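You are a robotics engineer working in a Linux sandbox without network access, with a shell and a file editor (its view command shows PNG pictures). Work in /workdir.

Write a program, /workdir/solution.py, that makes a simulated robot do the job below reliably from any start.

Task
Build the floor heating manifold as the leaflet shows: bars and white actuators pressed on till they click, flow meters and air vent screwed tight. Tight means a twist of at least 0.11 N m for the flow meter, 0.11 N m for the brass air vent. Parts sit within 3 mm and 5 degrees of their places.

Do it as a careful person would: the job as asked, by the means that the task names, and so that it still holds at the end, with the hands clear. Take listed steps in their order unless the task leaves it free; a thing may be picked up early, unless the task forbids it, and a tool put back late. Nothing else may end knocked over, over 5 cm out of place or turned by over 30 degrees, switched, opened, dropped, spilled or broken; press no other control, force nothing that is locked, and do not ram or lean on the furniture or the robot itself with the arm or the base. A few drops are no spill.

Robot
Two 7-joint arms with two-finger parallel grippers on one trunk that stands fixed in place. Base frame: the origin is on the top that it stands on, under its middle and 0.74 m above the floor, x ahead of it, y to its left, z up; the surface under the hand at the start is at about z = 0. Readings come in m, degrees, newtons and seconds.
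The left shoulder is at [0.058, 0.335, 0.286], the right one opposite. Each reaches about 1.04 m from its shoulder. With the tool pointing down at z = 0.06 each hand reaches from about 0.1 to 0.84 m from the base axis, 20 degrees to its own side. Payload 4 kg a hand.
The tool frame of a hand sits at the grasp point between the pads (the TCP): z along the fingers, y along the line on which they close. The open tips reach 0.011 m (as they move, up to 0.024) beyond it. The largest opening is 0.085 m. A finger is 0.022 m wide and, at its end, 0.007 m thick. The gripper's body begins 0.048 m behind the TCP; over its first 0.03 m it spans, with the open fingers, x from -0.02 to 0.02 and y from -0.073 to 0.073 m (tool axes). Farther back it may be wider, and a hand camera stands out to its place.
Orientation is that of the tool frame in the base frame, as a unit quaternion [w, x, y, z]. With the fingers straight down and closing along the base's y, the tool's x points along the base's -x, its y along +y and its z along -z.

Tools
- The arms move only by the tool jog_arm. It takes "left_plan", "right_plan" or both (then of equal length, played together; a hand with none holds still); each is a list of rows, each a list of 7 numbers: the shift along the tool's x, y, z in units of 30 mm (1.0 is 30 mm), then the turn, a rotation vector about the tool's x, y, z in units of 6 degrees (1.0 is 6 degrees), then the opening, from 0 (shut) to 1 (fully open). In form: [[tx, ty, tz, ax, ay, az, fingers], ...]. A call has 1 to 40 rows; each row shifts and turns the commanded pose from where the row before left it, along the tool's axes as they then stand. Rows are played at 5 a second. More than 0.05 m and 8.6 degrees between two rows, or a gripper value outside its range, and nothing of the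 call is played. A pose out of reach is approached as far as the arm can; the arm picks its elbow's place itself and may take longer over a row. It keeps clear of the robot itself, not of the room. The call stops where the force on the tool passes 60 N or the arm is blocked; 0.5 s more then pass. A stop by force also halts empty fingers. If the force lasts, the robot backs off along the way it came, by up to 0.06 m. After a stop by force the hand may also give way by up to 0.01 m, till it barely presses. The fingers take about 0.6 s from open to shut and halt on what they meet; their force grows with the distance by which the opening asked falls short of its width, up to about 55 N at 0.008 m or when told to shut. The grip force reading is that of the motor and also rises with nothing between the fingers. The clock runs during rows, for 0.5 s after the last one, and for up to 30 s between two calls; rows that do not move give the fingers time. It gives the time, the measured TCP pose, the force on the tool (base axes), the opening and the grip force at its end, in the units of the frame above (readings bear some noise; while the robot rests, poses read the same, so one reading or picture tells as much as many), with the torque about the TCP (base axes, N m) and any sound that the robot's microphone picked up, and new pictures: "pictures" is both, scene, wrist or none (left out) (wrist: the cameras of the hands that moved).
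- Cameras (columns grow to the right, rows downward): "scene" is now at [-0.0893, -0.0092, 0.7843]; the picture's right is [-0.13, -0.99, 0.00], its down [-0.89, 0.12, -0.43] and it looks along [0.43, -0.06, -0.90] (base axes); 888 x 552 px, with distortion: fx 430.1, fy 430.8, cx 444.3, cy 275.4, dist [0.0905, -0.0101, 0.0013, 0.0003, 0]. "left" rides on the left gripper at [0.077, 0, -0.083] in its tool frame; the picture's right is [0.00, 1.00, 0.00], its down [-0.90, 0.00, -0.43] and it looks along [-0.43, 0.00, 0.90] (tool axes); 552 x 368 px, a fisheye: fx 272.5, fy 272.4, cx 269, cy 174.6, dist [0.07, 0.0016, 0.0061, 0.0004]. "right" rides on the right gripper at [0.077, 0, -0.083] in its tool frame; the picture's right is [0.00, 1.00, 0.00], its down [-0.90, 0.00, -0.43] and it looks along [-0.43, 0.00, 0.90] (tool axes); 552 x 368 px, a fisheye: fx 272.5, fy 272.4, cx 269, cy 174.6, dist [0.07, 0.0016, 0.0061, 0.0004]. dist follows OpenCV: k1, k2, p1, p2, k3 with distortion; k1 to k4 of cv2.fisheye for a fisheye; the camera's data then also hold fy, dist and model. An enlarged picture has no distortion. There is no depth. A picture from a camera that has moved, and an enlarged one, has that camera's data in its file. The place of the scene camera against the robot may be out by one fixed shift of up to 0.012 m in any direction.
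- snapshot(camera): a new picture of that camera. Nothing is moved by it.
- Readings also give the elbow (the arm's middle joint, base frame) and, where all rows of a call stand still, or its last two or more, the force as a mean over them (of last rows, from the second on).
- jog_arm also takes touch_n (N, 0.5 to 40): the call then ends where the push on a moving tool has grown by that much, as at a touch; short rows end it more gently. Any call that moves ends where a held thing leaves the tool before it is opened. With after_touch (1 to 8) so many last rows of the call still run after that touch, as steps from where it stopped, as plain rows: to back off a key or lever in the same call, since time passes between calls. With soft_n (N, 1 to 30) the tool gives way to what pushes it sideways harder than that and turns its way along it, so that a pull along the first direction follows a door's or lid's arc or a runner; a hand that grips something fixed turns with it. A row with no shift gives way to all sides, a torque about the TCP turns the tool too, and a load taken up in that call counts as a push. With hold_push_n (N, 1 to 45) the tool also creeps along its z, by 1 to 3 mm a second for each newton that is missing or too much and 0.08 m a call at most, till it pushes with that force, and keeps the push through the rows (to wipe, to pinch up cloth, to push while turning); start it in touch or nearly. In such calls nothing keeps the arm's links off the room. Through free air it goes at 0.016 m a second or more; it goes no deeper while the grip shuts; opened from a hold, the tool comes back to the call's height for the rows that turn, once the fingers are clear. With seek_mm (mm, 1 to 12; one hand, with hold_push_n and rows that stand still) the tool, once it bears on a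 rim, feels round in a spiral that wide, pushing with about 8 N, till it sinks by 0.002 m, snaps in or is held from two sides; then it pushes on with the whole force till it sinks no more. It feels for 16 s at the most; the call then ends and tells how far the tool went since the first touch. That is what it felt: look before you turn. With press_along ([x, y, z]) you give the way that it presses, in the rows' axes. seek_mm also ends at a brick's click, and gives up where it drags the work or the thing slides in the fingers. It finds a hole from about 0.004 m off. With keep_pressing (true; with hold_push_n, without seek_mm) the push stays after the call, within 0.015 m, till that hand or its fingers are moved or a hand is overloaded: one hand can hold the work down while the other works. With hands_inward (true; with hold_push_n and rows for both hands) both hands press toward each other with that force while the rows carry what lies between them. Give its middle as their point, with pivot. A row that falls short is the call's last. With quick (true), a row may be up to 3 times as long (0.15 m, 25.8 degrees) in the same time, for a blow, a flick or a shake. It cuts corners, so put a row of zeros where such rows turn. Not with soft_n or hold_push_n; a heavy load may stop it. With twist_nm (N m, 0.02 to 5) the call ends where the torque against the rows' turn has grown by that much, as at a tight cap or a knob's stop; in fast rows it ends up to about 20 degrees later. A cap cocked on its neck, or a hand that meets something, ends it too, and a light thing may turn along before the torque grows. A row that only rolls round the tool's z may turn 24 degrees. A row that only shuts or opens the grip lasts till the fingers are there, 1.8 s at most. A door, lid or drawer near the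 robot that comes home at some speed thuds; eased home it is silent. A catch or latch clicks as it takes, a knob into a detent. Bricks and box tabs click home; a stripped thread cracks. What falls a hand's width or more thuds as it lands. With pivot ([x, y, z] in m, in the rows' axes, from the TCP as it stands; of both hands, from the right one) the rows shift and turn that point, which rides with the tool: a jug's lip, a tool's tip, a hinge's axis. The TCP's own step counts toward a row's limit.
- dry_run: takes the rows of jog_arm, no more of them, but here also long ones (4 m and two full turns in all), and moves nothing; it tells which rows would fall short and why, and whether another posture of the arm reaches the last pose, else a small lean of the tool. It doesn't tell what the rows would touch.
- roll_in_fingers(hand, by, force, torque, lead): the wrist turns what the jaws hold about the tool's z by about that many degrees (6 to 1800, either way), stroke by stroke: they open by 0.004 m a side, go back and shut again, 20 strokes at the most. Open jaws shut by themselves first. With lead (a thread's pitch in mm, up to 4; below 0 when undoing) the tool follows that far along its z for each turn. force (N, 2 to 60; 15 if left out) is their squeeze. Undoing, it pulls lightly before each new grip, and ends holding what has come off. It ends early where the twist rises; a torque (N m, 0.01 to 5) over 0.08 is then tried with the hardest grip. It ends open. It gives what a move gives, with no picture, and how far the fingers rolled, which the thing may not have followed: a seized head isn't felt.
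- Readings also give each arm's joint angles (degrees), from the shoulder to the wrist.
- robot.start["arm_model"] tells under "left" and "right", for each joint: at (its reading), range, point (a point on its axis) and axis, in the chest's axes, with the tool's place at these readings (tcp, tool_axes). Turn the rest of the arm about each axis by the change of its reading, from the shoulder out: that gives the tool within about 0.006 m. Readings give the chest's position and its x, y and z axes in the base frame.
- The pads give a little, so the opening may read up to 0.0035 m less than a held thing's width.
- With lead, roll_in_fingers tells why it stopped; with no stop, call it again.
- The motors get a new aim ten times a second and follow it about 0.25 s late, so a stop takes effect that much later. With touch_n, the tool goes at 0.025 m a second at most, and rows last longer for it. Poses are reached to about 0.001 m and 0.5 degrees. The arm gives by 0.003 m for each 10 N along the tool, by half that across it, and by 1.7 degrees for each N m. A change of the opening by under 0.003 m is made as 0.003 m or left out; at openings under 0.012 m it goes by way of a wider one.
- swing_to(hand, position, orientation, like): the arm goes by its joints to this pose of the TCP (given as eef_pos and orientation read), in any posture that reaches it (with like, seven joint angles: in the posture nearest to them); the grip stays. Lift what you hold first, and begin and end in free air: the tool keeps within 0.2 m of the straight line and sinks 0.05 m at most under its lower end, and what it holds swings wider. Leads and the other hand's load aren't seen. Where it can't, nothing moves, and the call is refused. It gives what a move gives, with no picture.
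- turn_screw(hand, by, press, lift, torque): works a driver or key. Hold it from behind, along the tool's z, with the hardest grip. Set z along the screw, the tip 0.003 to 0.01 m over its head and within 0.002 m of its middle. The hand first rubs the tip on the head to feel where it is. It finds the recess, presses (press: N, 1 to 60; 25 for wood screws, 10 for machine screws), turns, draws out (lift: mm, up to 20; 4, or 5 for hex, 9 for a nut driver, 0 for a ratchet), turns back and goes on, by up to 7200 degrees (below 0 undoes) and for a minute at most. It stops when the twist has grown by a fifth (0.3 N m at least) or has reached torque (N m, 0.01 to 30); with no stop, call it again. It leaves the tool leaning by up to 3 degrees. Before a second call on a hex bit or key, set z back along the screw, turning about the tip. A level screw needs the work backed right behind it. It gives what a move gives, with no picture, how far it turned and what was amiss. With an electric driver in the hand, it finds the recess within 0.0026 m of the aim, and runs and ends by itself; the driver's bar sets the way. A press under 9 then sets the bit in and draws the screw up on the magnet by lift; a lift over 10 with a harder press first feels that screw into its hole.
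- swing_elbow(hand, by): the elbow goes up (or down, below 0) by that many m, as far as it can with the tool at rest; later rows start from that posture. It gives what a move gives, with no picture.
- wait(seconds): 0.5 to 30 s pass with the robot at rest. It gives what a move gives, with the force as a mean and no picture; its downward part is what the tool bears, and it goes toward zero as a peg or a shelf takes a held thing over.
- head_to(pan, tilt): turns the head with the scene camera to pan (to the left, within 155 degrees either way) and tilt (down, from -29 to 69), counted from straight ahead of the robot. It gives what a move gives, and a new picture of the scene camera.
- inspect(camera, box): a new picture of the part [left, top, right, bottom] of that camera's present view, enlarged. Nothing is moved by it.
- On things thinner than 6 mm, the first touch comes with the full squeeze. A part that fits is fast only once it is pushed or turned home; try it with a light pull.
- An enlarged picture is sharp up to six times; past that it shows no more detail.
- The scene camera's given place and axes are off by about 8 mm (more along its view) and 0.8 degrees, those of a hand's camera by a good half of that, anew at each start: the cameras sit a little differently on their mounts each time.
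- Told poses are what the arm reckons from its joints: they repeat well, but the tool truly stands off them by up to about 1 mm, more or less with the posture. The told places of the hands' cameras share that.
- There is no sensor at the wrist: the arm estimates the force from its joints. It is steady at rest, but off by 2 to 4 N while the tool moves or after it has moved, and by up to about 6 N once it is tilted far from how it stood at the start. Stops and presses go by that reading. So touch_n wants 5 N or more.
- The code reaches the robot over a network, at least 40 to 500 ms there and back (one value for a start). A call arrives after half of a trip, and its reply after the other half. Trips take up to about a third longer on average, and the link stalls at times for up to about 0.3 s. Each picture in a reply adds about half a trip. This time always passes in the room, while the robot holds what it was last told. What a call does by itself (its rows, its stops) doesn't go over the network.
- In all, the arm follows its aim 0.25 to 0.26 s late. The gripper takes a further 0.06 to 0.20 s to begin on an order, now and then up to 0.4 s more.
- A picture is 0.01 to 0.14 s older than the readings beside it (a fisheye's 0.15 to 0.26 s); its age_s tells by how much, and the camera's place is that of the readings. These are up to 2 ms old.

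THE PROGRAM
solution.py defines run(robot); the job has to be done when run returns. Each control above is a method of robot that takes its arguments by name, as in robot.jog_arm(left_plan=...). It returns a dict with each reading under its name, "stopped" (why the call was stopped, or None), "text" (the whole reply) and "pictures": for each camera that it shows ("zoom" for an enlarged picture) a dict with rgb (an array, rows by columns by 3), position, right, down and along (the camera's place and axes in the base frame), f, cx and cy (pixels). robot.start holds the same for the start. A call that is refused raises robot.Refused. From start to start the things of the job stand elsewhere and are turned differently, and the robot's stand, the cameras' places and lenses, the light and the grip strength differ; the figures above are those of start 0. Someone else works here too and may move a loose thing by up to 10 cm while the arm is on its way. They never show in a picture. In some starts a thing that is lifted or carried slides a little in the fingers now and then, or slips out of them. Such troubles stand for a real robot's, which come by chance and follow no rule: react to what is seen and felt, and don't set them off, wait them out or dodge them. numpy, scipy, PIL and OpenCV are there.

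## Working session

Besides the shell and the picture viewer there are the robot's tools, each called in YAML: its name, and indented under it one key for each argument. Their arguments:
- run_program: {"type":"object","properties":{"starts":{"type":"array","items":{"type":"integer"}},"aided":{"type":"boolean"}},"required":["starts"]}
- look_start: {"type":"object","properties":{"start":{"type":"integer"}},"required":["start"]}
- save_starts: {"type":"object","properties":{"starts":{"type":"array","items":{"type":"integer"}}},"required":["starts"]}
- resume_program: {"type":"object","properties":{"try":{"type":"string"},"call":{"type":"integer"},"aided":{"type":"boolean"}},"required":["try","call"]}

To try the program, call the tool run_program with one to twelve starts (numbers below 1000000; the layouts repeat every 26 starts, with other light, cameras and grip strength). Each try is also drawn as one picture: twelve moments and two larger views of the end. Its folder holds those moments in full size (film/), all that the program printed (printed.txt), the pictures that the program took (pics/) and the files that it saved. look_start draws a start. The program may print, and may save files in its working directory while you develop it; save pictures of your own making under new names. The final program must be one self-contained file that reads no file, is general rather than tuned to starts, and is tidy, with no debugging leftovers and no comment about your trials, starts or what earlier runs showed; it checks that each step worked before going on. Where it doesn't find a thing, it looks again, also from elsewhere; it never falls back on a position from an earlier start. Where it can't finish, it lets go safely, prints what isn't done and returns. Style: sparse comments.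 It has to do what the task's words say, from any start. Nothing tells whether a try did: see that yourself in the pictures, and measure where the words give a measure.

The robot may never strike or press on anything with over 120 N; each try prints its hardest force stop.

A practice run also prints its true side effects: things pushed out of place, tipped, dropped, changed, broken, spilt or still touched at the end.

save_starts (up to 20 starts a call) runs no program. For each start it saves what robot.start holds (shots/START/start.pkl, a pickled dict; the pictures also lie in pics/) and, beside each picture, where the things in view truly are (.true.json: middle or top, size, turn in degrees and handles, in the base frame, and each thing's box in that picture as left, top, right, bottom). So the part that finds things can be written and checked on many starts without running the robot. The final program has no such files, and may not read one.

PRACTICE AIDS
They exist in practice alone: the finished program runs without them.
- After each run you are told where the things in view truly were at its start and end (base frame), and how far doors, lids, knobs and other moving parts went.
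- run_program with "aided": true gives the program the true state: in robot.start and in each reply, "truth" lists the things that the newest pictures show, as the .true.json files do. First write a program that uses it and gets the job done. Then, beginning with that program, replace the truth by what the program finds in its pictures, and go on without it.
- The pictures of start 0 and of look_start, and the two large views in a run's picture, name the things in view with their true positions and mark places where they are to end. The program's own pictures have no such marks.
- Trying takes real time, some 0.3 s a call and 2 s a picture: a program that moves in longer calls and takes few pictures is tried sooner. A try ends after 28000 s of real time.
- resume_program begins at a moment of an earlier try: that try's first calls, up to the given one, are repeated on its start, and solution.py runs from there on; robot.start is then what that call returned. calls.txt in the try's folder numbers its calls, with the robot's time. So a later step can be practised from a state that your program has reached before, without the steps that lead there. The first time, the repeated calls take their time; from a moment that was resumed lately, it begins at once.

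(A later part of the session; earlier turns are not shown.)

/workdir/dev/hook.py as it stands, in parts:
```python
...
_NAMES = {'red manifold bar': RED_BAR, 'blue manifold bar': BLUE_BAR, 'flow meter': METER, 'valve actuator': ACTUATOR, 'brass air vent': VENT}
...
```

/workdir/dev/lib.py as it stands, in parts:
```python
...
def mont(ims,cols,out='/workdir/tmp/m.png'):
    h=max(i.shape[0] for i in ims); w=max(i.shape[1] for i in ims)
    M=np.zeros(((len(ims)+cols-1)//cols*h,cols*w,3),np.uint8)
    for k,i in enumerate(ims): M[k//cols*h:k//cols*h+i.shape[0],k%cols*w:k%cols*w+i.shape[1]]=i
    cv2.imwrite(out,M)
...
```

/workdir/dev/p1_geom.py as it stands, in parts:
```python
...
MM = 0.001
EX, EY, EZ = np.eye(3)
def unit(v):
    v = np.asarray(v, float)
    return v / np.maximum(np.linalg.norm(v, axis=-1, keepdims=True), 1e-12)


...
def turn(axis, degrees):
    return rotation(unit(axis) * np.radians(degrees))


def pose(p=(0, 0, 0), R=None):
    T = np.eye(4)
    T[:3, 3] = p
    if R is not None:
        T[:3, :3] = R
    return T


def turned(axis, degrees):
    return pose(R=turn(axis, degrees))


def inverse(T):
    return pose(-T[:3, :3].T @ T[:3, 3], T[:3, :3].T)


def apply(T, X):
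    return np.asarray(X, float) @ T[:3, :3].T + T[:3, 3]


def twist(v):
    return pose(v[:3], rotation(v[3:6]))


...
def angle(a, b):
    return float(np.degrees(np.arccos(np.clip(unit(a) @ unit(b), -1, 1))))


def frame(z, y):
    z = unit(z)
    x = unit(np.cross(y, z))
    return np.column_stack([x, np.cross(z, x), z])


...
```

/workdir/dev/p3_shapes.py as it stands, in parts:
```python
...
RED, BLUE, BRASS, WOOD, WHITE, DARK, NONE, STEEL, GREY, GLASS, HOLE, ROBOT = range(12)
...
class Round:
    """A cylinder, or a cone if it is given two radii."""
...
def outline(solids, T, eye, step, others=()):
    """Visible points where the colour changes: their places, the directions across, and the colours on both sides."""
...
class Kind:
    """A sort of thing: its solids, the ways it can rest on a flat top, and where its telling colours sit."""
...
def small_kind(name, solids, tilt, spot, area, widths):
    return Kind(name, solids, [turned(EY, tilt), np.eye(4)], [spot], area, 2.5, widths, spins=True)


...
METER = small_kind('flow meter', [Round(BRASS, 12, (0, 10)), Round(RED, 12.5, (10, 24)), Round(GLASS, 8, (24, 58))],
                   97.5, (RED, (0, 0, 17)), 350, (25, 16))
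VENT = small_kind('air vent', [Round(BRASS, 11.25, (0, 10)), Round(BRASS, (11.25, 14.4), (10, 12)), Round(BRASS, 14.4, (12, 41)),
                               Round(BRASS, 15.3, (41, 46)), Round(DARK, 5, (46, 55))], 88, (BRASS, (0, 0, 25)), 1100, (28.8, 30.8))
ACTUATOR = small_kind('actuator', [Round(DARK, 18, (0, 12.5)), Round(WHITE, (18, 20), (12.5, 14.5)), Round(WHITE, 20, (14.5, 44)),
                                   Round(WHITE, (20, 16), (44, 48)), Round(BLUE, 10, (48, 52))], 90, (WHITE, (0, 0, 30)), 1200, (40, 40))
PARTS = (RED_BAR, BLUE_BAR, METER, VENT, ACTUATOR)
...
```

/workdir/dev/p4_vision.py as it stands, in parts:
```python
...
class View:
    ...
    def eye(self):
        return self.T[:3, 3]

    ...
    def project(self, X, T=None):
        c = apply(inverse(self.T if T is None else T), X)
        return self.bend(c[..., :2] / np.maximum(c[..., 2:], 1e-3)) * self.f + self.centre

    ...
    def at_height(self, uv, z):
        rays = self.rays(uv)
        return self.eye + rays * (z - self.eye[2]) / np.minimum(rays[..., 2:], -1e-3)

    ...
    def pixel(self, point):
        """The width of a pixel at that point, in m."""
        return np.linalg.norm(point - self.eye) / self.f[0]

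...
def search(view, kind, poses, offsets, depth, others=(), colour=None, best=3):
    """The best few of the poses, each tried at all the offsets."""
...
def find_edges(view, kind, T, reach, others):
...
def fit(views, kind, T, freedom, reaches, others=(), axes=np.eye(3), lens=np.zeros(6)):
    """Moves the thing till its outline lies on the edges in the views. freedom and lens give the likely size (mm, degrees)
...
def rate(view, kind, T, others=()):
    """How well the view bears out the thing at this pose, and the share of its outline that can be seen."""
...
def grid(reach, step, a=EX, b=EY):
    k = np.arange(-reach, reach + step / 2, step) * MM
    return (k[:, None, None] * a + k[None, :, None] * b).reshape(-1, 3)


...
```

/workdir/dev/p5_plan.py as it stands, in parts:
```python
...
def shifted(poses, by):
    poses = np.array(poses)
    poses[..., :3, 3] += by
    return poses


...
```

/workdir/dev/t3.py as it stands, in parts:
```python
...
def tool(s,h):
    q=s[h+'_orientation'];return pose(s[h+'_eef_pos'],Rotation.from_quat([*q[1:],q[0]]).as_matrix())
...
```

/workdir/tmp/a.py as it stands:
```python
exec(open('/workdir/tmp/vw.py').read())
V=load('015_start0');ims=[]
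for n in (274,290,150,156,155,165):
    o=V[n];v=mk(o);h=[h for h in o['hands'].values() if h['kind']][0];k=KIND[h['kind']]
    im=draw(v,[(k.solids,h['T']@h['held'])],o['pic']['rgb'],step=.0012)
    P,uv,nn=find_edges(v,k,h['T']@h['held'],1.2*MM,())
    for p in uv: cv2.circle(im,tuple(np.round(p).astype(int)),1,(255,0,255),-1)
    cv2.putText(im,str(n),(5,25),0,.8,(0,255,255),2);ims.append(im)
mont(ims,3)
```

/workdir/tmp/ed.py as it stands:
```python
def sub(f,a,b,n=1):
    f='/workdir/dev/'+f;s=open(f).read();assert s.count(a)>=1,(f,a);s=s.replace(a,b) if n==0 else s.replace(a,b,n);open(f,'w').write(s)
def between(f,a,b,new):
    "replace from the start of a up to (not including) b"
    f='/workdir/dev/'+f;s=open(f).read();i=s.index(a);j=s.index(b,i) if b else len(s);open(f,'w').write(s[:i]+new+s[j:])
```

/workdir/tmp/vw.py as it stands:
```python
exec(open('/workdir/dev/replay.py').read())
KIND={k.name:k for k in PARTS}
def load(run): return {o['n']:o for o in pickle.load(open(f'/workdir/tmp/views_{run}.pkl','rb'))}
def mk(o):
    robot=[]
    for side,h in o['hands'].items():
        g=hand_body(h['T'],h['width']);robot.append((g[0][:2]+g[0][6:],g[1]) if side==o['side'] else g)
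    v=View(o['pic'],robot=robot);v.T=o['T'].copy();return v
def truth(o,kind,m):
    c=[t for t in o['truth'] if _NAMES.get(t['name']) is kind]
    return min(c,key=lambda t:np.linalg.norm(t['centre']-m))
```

View /workdir/tmp/m.png

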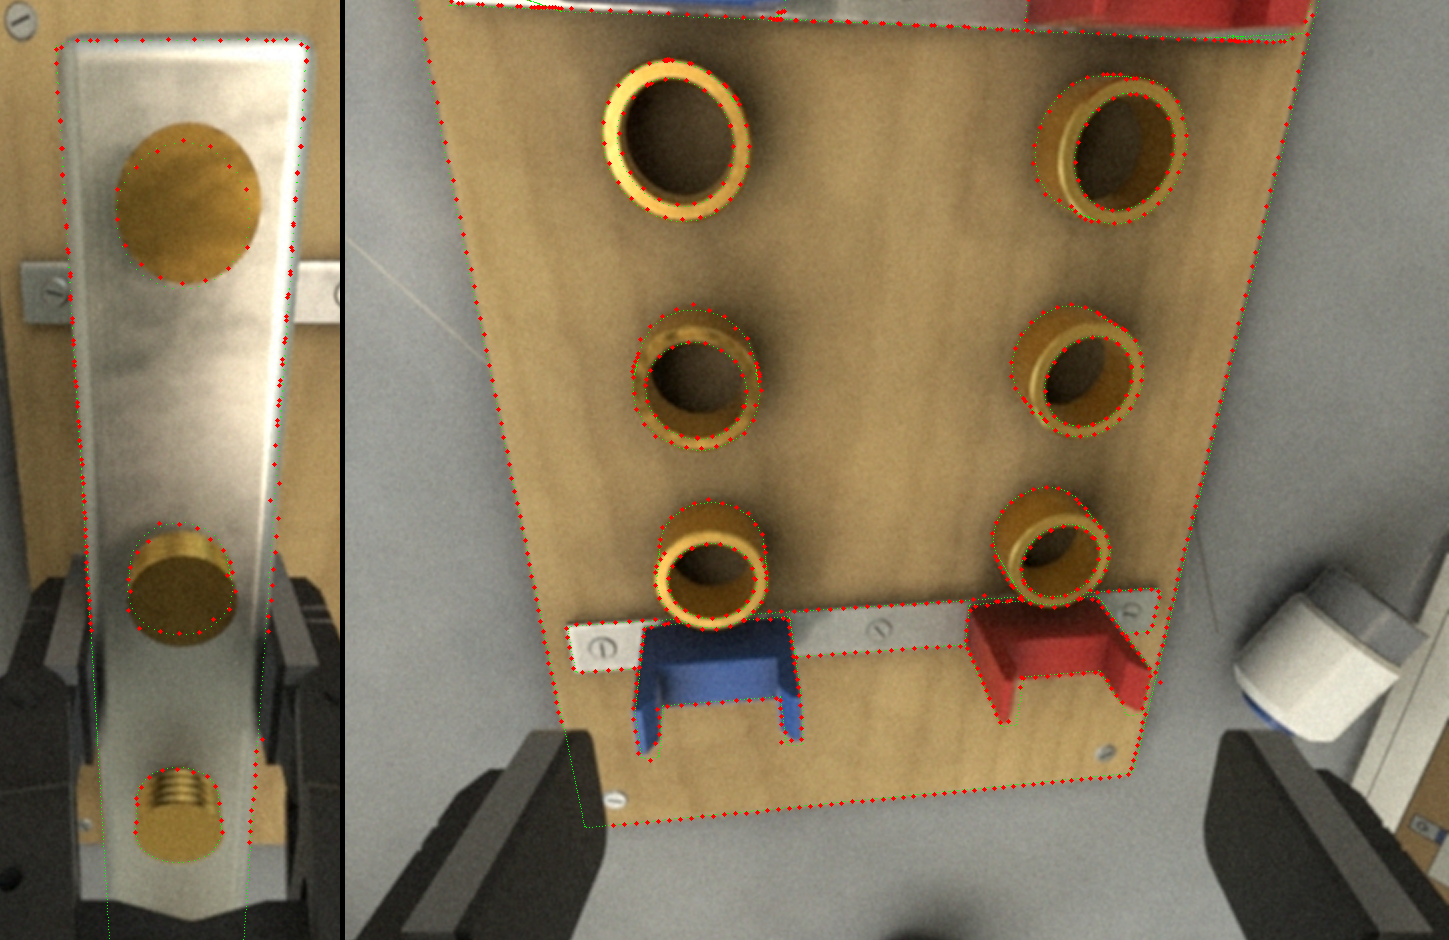

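```bash
cd /workdir; export OPENBLAS_NUM_THREADS=1; sed -i "s/^def load(run).*/def load(run):\n    V={o['n']:o for o in pickle.load(open(f'\/workdir\/tmp\/views_{run}.pkl','rb'))}\n    for o in V.values(): o['pic']['rgb']=cv2.imdecode(o['pic']['rgb'],1)\n    return V/" tmp/vw.py; python3 tmp/a.py && echo ok
```

```text
ok
```

View /workdir/tmp/m.png

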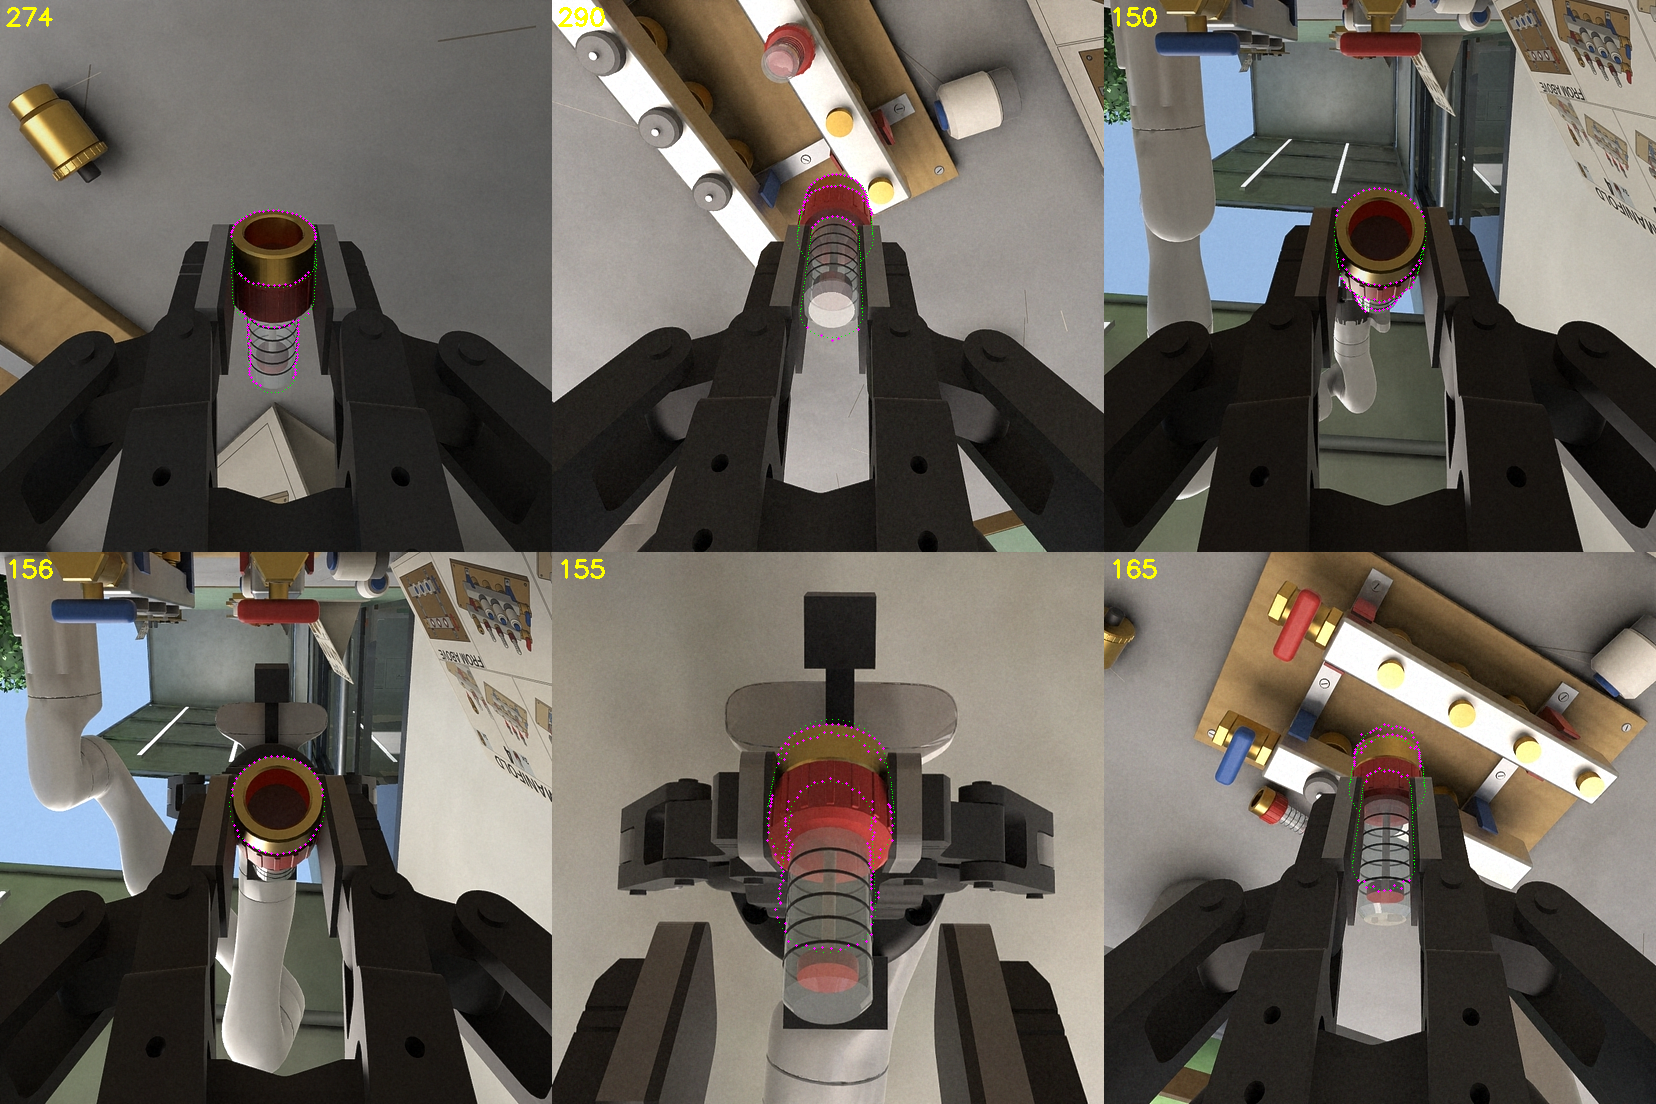

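```bash
cd /workdir; export OPENBLAS_NUM_THREADS=1; cat >> tmp/vw.py <<'E'
def true_pose(o,kind,near):
    t=truth(o,kind,apply(near,kind.middle))
    if kind.spins:
        yaw=t['yaw']+180*(kind is not METER);ax=turn(EZ,yaw)@turn(EY,t['tilt'])@EZ
        R=frame(ax,near[:3,1]);return pose(t['centre']-R@kind.middle,R)
    x=turn(EZ,t['yaw'])@EX
    return shifted(near,t['centre']-apply(near,[-.005,0,.001]))
def crop(o,v,bodies,c,r,size=550,step=.0008):
    uv=v.project(c);h=r/v.pixel(c);s=size/2/h
    M=np.array([[s,0,size/2-s*uv[0]],[0,s,size/2-s*uv[1]]]);im=cv2.warpAffine(np.ascontiguousarray(o['pic']['rgb'][...,::-1]),M,(size,size),flags=cv2.INTER_CUBIC)
    im=(255*(im/255.)**.7).astype(np.uint8)
    for solids,T in bodies:
        for p in v.project(outline(solids,T,v.eye,step)[0])*s+M[:,2]: cv2.circle(im,tuple(np.round(p).astype(int)),1,(0,255,0),-1)
    cv2.putText(im,str(o['n']),(5,25),0,.8,(0,255,255),2);return im
E
cat > tmp/a.py <<'E'
exec(open('/workdir/tmp/vw.py').read())
V=load('015_start0');ims=[]
print([(n,o['by'][:3]) for n,o in V.items() if 240<n<305])
for n in (269,274,290,255,281,150):
    o=V[n];v=mk(o);h=[h for h in o['hands'].values() if h['kind']]
    near=h[0]['T']@h[0]['held'] if h else o['hands'][o['side']]['T']
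    T=true_pose(o,METER,near)
    ims.append(crop(o,v,[(METER.solids,T)],apply(T,METER.middle),.036))
mont(ims,3)
E
python3 tmp/a.py
```

```text
[(241, 'fin'), (248, 'app'), (250, 'app'), (255, 'che'), (263, 'fin'), (267, 'app'), (269, 'app'), (274, 'che'), (277, 'che'), (281, 'han'), (282, 'che'), (290, 'che'), (292, 'che'), (302, 'on_')]
```

View /workdir/tmp/m.png

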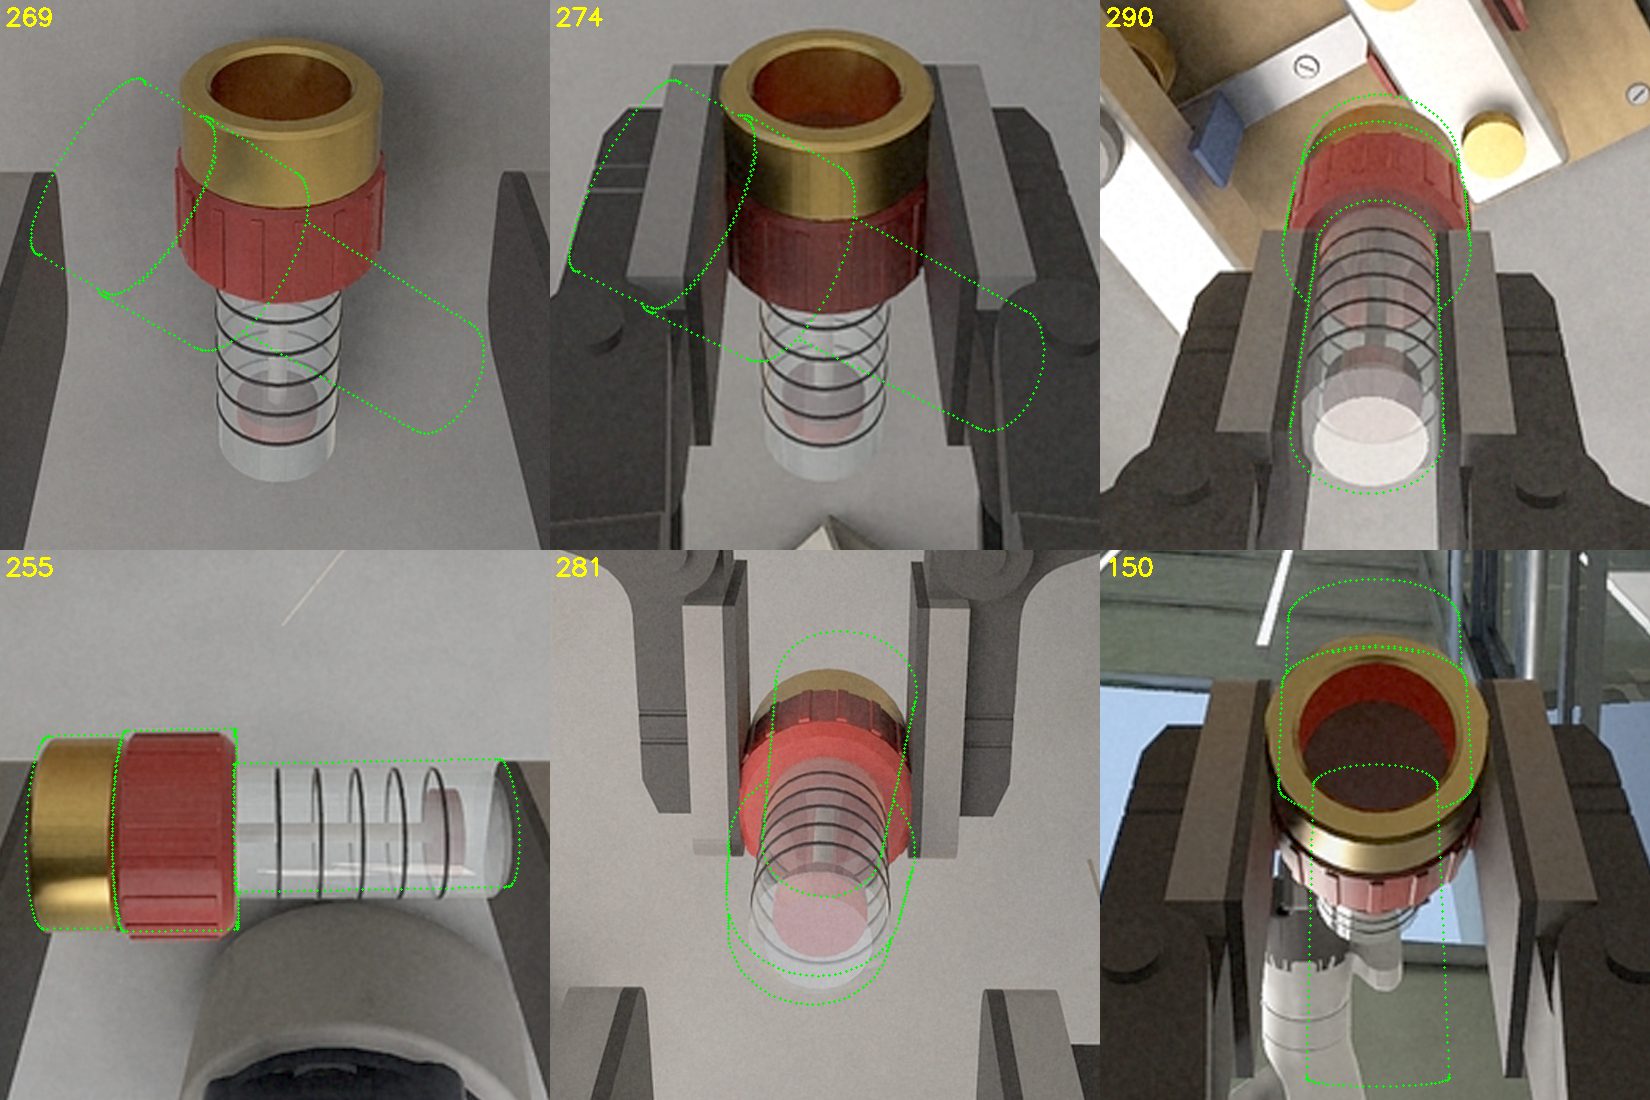

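```bash
cd /workdir; export OPENBLAS_NUM_THREADS=1; cat > tmp/dimfit.py <<'E'
exec(open('/workdir/tmp/vw.py').read())
np.set_printoptions(suppress=True,precision=2,linewidth=200)
def anchor(o,kind,near):
    t=truth(o,kind,apply(near,kind.middle));h=unit(near[:3,2]*[1,1,0]+1e-9)
    ax=h*np.sin(np.radians(t['tilt']))+EZ*np.cos(np.radians(t['tilt']));R=frame(ax,near[:3,1])
    return pose(t['centre']-R@kind.middle,R),np.linalg.norm(t['centre']-apply(near,kind.middle))
def cases(kind,runs):
    for run_ in runs:
        V=load(run_)
        for n,o in V.items():
            if not o['side']: continue
            h=[h for h in o['hands'].values() if h['kind']==kind.name]
            if h and o['by'] in('check_held','hand_over'): T,d=anchor(o,kind,h[0]['T']@h[0]['held'])
            elif o['by'] in('approach','find'):
                v=mk(o);c=v.at_height(np.array(v.shape[::-1])/2,.015)
                ts=[t for t in o['truth'] if _NAMES.get(t['name']) is kind and np.linalg.norm(t['centre']-c)<.05 and t['tilt']>70 and t['centre'][2]<.03]
                if not ts: continue
                col,at=kind.spots[0];P=[turned(EZ,a)@kind.rests[0] for a in range(0,360,10)];P=[shifted(T,(ts[0]['centre']-apply(T,kind.middle))*[1,1,0]) for T in P]
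                r=search(v,kind,P,grid(1,1),1.5*MM,best=1)
                if not r: continue
                T=fit([v],kind,r[0][1],[1,1,0,0,0,5],[3,2,1.2]);T,d=anchor(o,kind,T)
            else: continue
            if d<.012: yield run_,o,T
if __name__=='__main__':
  for name in sys.argv[2:]:
    kind={'m':METER,'v':VENT,'a':ACTUATOR}[name]
    C=[(r,o['n'],T) for r,o,T in cases(kind,sys.argv[1].split(','))];print(len(C));pickle.dump(C,open(f'tmp/cases_{name}.pkl','wb'))
E
python3 tmp/dimfit.py 015_start0,015_start2 m a
cat > tmp/dim2.py <<'E'
__name__='x';exec(open('/workdir/tmp/dimfit.py').read())
def solve(name,prof,cols,rounds=3):
    "prof: per solid [r0,r1,z0,z1]"
    C=pickle.load(open(f'tmp/cases_{name}.pkl','rb'));VV={r:load(r) for r in {c[0] for c in C}};K0={'m':METER,'v':VENT,'a':ACTUATOR}[name]
    D=[(mk(VV[r][n]),T,VV[r][n]['by'],n) for r,n,T in C];prof=np.array(prof,float)
    for it in range(rounds):
        k=Kind(K0.name,[Round(c,tuple(p[:2]),tuple(p[2:])) for c,p in zip(cols,prof)],[],[],0,2.5,spins=True);k.middle=K0.middle
        N=prof.size;H=np.eye(N)/.5**2;g=np.zeros(N);cnt=np.zeros(N);used=0
        for v,T0,by,n in D:
            T=fit([v],k,T0,[.5,.5,.5,1.5,1.5,1.5],[2,1.2,.8]);sc=rate(v,k,T)[0]
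            if sc<(.6 if name=='m' else .45): continue
            used+=1
            P,uv,nn=find_edges(v,k,T,.7*MM,());L=apply(inverse(T),P)/MM;px=v.pixel(P.mean(0))/MM
            def res(L,T=T): return ((v.project(apply(T,L*MM))-uv)*nn).sum(1)*px
            r0=res(L);rad=np.hypot(L[:,0],L[:,1]);dr=res(L+.01*unit(L*[1,1,0]))-r0;dz=res(L+.01*EZ)-r0;J=np.zeros((len(L),N))
            for i in range(len(L)):
                u=np.clip((L[i,2]-prof[:,2])/(prof[:,3]-prof[:,2]),0,1);d=np.hypot(prof[:,0]+u*(prof[:,1]-prof[:,0])-rad[i],prof[:,2]+u*(prof[:,3]-prof[:,2])-L[i,2]);s=d.argmin();u=u[s]
                J[i,4*s:4*s+4]=np.array([dr[i]*(1-u),dr[i]*u,dz[i]*(u<.01),dz[i]*(u>.99)])*100
            c=pose(apply(T,k.middle));sp=np.array([.7*MM]*3+[.02]*3)
            Jp=np.array([(res(L,c@twist(.01*sp*e)@inverse(c)@T)-r0)*100 for e in np.eye(6)]).T
            x0=np.r_[(apply(T,k.middle)-apply(T0,k.middle))/sp[0],0,0,0]
            w=min(1,40/len(L))/(.15**2+r0**2)
            A=Jp.T@(w[:,None]*Jp)+np.eye(6);B=Jp.T@(w[:,None]*J);b=Jp.T@(w*r0)+x0
            H+=J.T@(w[:,None]*J)-B.T@np.linalg.solve(A,B);g+=J.T@(w*r0)-B.T@np.linalg.solve(A,b);cnt+=(np.abs(J)>.3).sum(0)
        prof-=np.linalg.solve(H,g).reshape(-1,4);print(used,len(D))
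    print(np.hstack([prof,np.sqrt(np.diag(np.linalg.inv(H))).reshape(-1,4),cnt.reshape(-1,4)]))
if sys.argv[1]=='m': solve('m',[[8.3,8.3,-.05,0],[11.6,11.6,0,10],[12.2,12.2,10,23.6],[7.9,7.9,23.6,57]],[HOLE,BRASS,RED,GLASS])
if sys.argv[1]=='a': solve('a',[[18,18,0,12.5],[18,20,12.5,14.5],[20,20,14.5,44],[20,16,44,48],[10,10,48,52]],[DARK,WHITE,WHITE,WHITE,BLUE])
E
python3 tmp/dim2.py m & python3 tmp/dim2.py a > tmp/o.txt; wait; cat tmp/o.txt
```

```text
94
36
92 94
92 94
93 94
[[   8.19    8.19    0.4     0.42    0.02    0.02    0.08    0.08 1160.   1161.   1081.   1108.  ]
 [  11.82   11.68    0.35   10.03    0.02    0.03    0.08    0.08 2305.    947.   1461.    797.  ]
 [  12.2    12.2    10.11   23.78    0.02    0.02    0.08    0.08 1777.   1265.    927.    761.  ]
 [   7.92    7.94   23.96   56.47    0.02    0.02    0.09    0.08 1992.   2828.    573.    985.  ]]
35 36
35 36
35 36
[[  17.92   17.93    0.28   12.75    0.03    0.03    0.06    0.05 1324.    626.    945.    575.  ]
 [  17.92   20.01   12.75   14.75    0.04    0.04    0.05    0.07  426.    697.    573.    482.  ]
 [  20.06   20.04   14.82   43.87    0.03    0.02    0.06    0.06 1295.   1408.    479.    520.  ]
 [  20.02   16.08   43.91   47.9     0.03    0.06    0.06    0.04  809.    478.    526.    538.  ]
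 [   9.88    9.98   47.25   51.85    0.08    0.03    0.32    0.05  144.    565.     34.    565.  ]]
```

```bash
cd /workdir; export OPENBLAS_NUM_THREADS=1; python3 - <<'E'
exec(open('tmp/ed.py').read())
between('p3_shapes.py',"METER = small_kind","VENT =","""METER = small_kind('flow meter', [Round(HOLE, 8.2, (0.25, 0.3)), Round(BRASS, 11.8, (0.3, 10)), Round(RED, 12.2, (10, 23.8)),
                                  Round(GLASS, 7.95, (23.8, 56.5)), Round(GLASS, (7.95, 6.5), (56.5, 57.8))], 97.5, (RED, (0, 0, 17)), 350, (25, 16))
""")
E
cat > tmp/held.py <<'E'
__name__='x';exec(open('/workdir/tmp/dimfit.py').read())
rng=np.random.default_rng(0)
def items(runs,kinds):
  for run_ in runs:
    V=load(run_)
    for n,o in V.items():
        if o['by']!='check_held': continue
        h=o['hands'][o['side']];k=KIND[h['kind']];tool=h['T'];near=tool@h['held']
        if k not in kinds: continue
        v=mk(o);t=truth(o,k,apply(near,k.middle));c=k.middle if k.spins else np.array([-.005,0,.001])
        if np.linalg.norm(t['centre']-apply(near,c))>.015: continue
        P=[]
        for a in np.arange(-30,30,.5):
            R=turn(tool[:3,1],a)@near[:3,:3];P.append((pose(t['centre']-R@c,R),a))
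        if k.spins:
            P=[T for T,a in P if abs(angle(T[:3,2],EZ)-t['tilt'])<1.2] or [P[60][0]]
            P=[fit([v],k,T,[.5,.5,.5,.3,.7,.3],[2,1.2,.8],axes=tool[:3,:3]) for T in P[::2]];T=max(P,key=lambda T:rate(v,k,T)[0])
        else:
            P=[fit([v],k,T,[.4,.5,.4,.3,.5,.3],[2,1.2,.8],axes=tool[:3,:3]) for T,a in P[50:71:2]];T=max(P,key=lambda T:rate(v,k,T)[0])
        yield run_,n,k.name,T,t['centre']
I=list(items(sys.argv[1].split(','),PARTS));pickle.dump(I,open('tmp/held.pkl','wb'));print(len(I))
E
python3 tmp/held.py 015_start0,015_start2
cat > tmp/held2.py <<'E'
__name__='x';exec(open('/workdir/tmp/dimfit.py').read())
np.set_printoptions(precision=1)
I=pickle.load(open('tmp/held.pkl','rb'));VV={r:load(r) for r in {c[0] for c in I}}
for r,n,name,T,c0 in I:
    o=VV[r][n];v=mk(o);k=KIND[name];tool=o['hands'][o['side']]['T'];c=k.middle if k.spins else np.array([-.005,0,.001]);ax=2 if k.spins else 0
    def e(F): return np.r_[(apply(F,c)-c0)@tool[:3,:3]*1000,np.degrees(np.cross(T[:3,ax],F[:3,ax])@tool[:3,1])]
    F=fit([v],k,T,[3,.7,3,.5,4,.5],[4,3,2,1.2,.8],axes=tool[:3,:3]);G=fit([v],k,T,[1,.5,1,.4,1.5,.4],[2.5,1.5,1,.8],axes=tool[:3,:3])
    print(r[-2:],n,name[:6],'%.2f'%rate(v,k,T)[0],e(T),'wide %.2f'%rate(v,k,F)[0],e(F),'tight %.2f'%rate(v,k,G)[0],e(G))
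E
python3 tmp/held2.py | awk 'NR%2==0 || /bar/' | head -70
```

```text
101
t0 50 red ba 0.65 [ 0.4 -0.1 -0.6  0. ] wide 0.64 [ 0.6 -0.1 -0.5  1.7] tight 0.62 [ 0.5 -0.1 -0.5  1.6]
t0 66 red ba 0.88 [-0.4  0.1 -0.4  0. ] wide 0.83 [-0.5  0.2 -1.6 -2.3] tight 0.83 [-0.6  0.2 -0.7  0.1]
t0 94 blue b 0.90 [-0.8 -0.5 -0.6  0. ] wide 0.88 [-0.9 -0.5 -0.9  0.5] tight 0.88 [-0.8 -0.5 -0.8  0.4]
t0 110 blue b 0.86 [-0.6 -0.7  0.   0. ] wide 0.88 [-1.9 -1.1  0.   1.3] tight 0.87 [-1.8 -1.1 -0.2  1.1]
t0 126 blue b 0.93 [0.1 0.3 0.4 0. ] wide 0.91 [-0.4  0.6  1.6  0.7] tight 0.93 [-0.   0.5  1.1  0.6]
t0 150 flow m 0.67 [ 0.1 -0.4 -0.2  0. ] wide 0.66 [ 0.8 -0.5 -0.5  1.1] tight 0.67 [ 0.6 -0.5 -0.4  0.9]
t0 165 flow m 0.69 [-0.1  0.5  0.1  0. ] wide 0.67 [-0.6  0.7  0.6  0.9] tight 0.68 [-0.4  0.5  0.5  0.6]
t0 199 flow m 0.80 [-0.1 -0.1  0.2  0. ] wide 0.80 [-0.4 -0.1  0.4  0.3] tight 0.80 [-0.3 -0.1  0.3  0.4]
t0 207 flow m 0.81 [-0.9 -0.1  0.2  0. ] wide 0.82 [-1.4 -0.2  1.1 -0.6] tight 0.81 [-1.2 -0.1  0.7 -0.2]
t0 221 flow m 0.79 [ 0.1  0.  -0.3  0. ] wide 0.74 [-1.3  0.1  0.4  3. ] tight 0.73 [-0.6  0.1 -0.5  2.3]
t0 225 flow m 0.73 [-1.  -0.2 -0.   0. ] wide 0.72 [-1.4 -0.2  0.5  0.3] tight 0.72 [-1.2 -0.2  0.2  0. ]
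t0 255 flow m 0.93 [-0.5  0.1 -0.8  0. ] wide 0.92 [-0.1  0.1 -1.4 -0. ] tight 0.93 [-0.2  0.1 -1.2 -0. ]
t0 277 flow m 0.85 [-1.  -0.  -0.4  0. ] wide 0.85 [-0.9 -0.  -0.5  0.2] tight 0.85 [-0.9 -0.  -0.5  0.2]
t0 290 flow m 0.77 [-0.7  0.2 -0.   0. ] wide 0.77 [-1.9  0.2  1.5  1.1] tight 0.77 [-1.2  0.2  0.5  0.4]
t0 319 flow m 0.86 [-0.1 -0.1  0.4  0. ] wide 0.86 [-0.9 -0.1  1.5  0.7] tight 0.86 [-0.4 -0.1  0.8  0.2]
t0 323 flow m 0.87 [-0.1 -0.5 -0.1  0. ] wide 0.87 [-0.9 -0.6  1.   0.9] tight 0.87 [-0.3 -0.5  0.2  0.3]
t0 331 flow m 0.90 [-0.4 -0.6 -0.2  0. ] wide 0.89 [-1.1 -0.6  0.7  0.7] tight 0.90 [-0.6 -0.6  0.1  0.2]
t0 339 flow m 0.90 [-1.1 -0.5 -0.1  0. ] wide 0.88 [-1.4 -0.5  0.3  0.1] tight 0.89 [-1.2 -0.5  0.1 -0.1]
t0 343 flow m 0.88 [-0.4 -0.3  0.4  0. ] wide 0.86 [-1.1 -0.4  1.4  0.5] tight 0.87 [-0.7 -0.3  0.8  0.1]
t0 351 flow m 0.90 [-0.8 -0.5  0.5  0. ] wide 0.89 [-1.4 -0.5  1.3  0.3] tight 0.89 [-1.1 -0.5  0.8 -0.1]
t0 355 flow m 0.90 [-0.5 -0.3  0.7  0. ] wide 0.89 [-1.  -0.3  1.5  0.3] tight 0.89 [-0.7 -0.3  1.  -0.1]
t0 391 actuat 0.55 [-1.4 -0.6 -0.3  0. ] wide 0.54 [-1.7 -0.6 -0.1  0.1] tight 0.54 [-1.7 -0.6 -0.1  0.1]
t0 397 actuat 0.52 [-0.2  0.2  0.4  0. ] wide 0.51 [-0.4  0.2  0.5  0.1] tight 0.51 [-0.4  0.2  0.5  0.1]
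t0 407 actuat 0.48 [-0.2 -0.4 -0.2  0. ] wide 0.48 [-0.1 -0.4 -0.2  0.3] tight 0.48 [-0.1 -0.4 -0.2  0.3]
t0 421 actuat 0.63 [-0.5  0.5 -0.7  0. ] wide 0.63 [-0.5  0.6 -0.7  1.3] tight 0.63 [-0.5  0.6 -0.7  1.1]
t0 461 actuat 0.68 [-0.7 -0.2  0.5  0. ] wide 0.68 [-0.8 -0.2  0.6  0.5] tight 0.68 [-0.8 -0.2  0.6  0.4]
t0 468 actuat 0.70 [-0.3 -0.5  0.9  0. ] wide 0.70 [-0.5 -0.5  1.1  0.1] tight 0.70 [-0.5 -0.5  1.1  0. ]
t0 482 actuat 0.69 [ 0.2 -0.4 -0.4  0. ] wide 0.69 [ 0.4 -0.4 -0.6 -0.5] tight 0.69 [ 0.3 -0.4 -0.5 -0.2]
t0 545 actuat 0.73 [-1.  -0.4  0.5  0. ] wide 0.74 [-1.2 -0.4  0.7  0.5] tight 0.74 [-1.2 -0.4  0.7  0.5]
t0 564 actuat 0.68 [-0.1  0.6 -0.3  0. ] wide 0.67 [-0.3  0.6 -0.1  0.8] tight 0.68 [-0.3  0.6 -0.1  0.7]
t2 47 red ba 0.66 [ 0.7 -0.2  0.1  0. ] wide 0.71 [ 1.3 -0.2 -0.1  0.1] tight 0.69 [ 1.1 -0.2  0.   0.1]
t2 56 red ba 0.65 [ 0.4 -0.1  0.1  0. ] wide 0.65 [ 0.5 -0.1  0.2  0.3] tight 0.65 [ 0.5 -0.1  0.1  0.2]
t2 68 red ba 0.90 [-0.3  0.6  0.1  0. ] wide 0.90 [-0.3  0.8 -1.2 -1. ] tight 0.90 [-0.2  0.7 -0.5 -0.6]
t2 97 blue b 0.52 [-0.2  0.5 -0.1  0. ] wide 0.76 [ 2.4  0.7 -0.2  2.9] tight 0.51 [ 0.1  0.7 -0.7  1.3]
t2 116 blue b 0.88 [ 0.4 -0.5  0.3  0. ] wide 0.88 [ 1.2 -0.5  0.   2.2] tight 0.88 [ 1.1 -0.5  0.   2.1]
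t2 138 flow m 0.90 [-0.5  0.1  0.3  0. ] wide 0.91 [-1.   0.1  0.8 -0.2] tight 0.90 [-0.9  0.1  0.7 -0.1]
t2 148 flow m 0.75 [ 0.1 -0.6  0.4  0. ] wide 0.75 [-0.1 -0.6  0.7 -0.2] tight 0.75 [-0.1 -0.6  0.6 -0.2]
t2 158 flow m 0.77 [0.9 1.2 0.7 0. ] wide 0.77 [0.8 1.3 0.8 0.1] tight 0.77 [0.9 1.3 0.8 0. ]
t2 191 flow m 0.87 [0.  0.3 0.1 0. ] wide 0.88 [ 0.6  0.3 -0.6 -0.6] tight 0.87 [ 0.2  0.3 -0.1 -0.2]
t2 203 flow m 0.89 [-0.3 -0.3  0.   0. ] wide 0.89 [-0.1 -0.3 -0.3 -0.3] tight 0.89 [-0.3 -0.3 -0.1 -0.2]
t2 237 flow m 0.93 [0.2 1.  0.3 0. ] wide 0.91 [-0.7  1.6  1.1 -0.1] tight 0.92 [-0.4  1.6  0.8  0.1]
t2 243 flow m 0.83 [ 0.2 -0.1  0.9  0. ] wide 0.83 [-0.3 -0.1  1.5 -0.1] tight 0.84 [-0.1 -0.2  1.2 -0.1]
t2 250 flow m 0.87 [ 0.3 -0.1  0.8  0. ] wide 0.87 [-0.3 -0.2  1.6 -0.4] tight 0.87 [-0.1 -0.1  1.3 -0.2]
t2 255 flow m 0.85 [-0.3 -0.3  0.5  0. ] wide 0.86 [-1.  -0.3  1.4 -0.2] tight 0.86 [-0.7 -0.3  0.9 -0.1]
t2 261 flow m 0.85 [0.5 0.6 0.8 0. ] wide 0.86 [ 0.1  0.6  1.3 -0.2] tight 0.85 [ 0.3  0.6  1.1 -0.1]
t2 279 flow m 0.72 [-0.2 -0.2 -0.3  0. ] wide 0.72 [-0.3 -0.2 -0.1  0.1] tight 0.72 [-0.3 -0.2 -0.1  0. ]
t2 317 flow m 0.87 [0.4 1.  0.9 0. ] wide 0.87 [-0.1  0.9  1.5 -0.1] tight 0.86 [ 0.1  0.9  1.3 -0. ]
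t2 327 flow m 0.82 [0.6 0.3 0.8 0. ] wide 0.82 [ 0.1  0.2  1.4 -0.5] tight 0.82 [ 0.3  0.2  1.1 -0.3]
t2 343 flow m 0.73 [ 0.2 -0.4  0.   0. ] wide 0.73 [ 0.4 -0.4 -0.3 -0.3] tight 0.73 [ 0.3 -0.5 -0.2 -0.2]
t2 347 flow m 0.70 [ 0.6 -0.3  0.   0. ] wide 0.68 [ 0.7 -0.4 -0.9  2.2] tight 0.68 [ 0.6 -0.4 -0.8  2.2]
```

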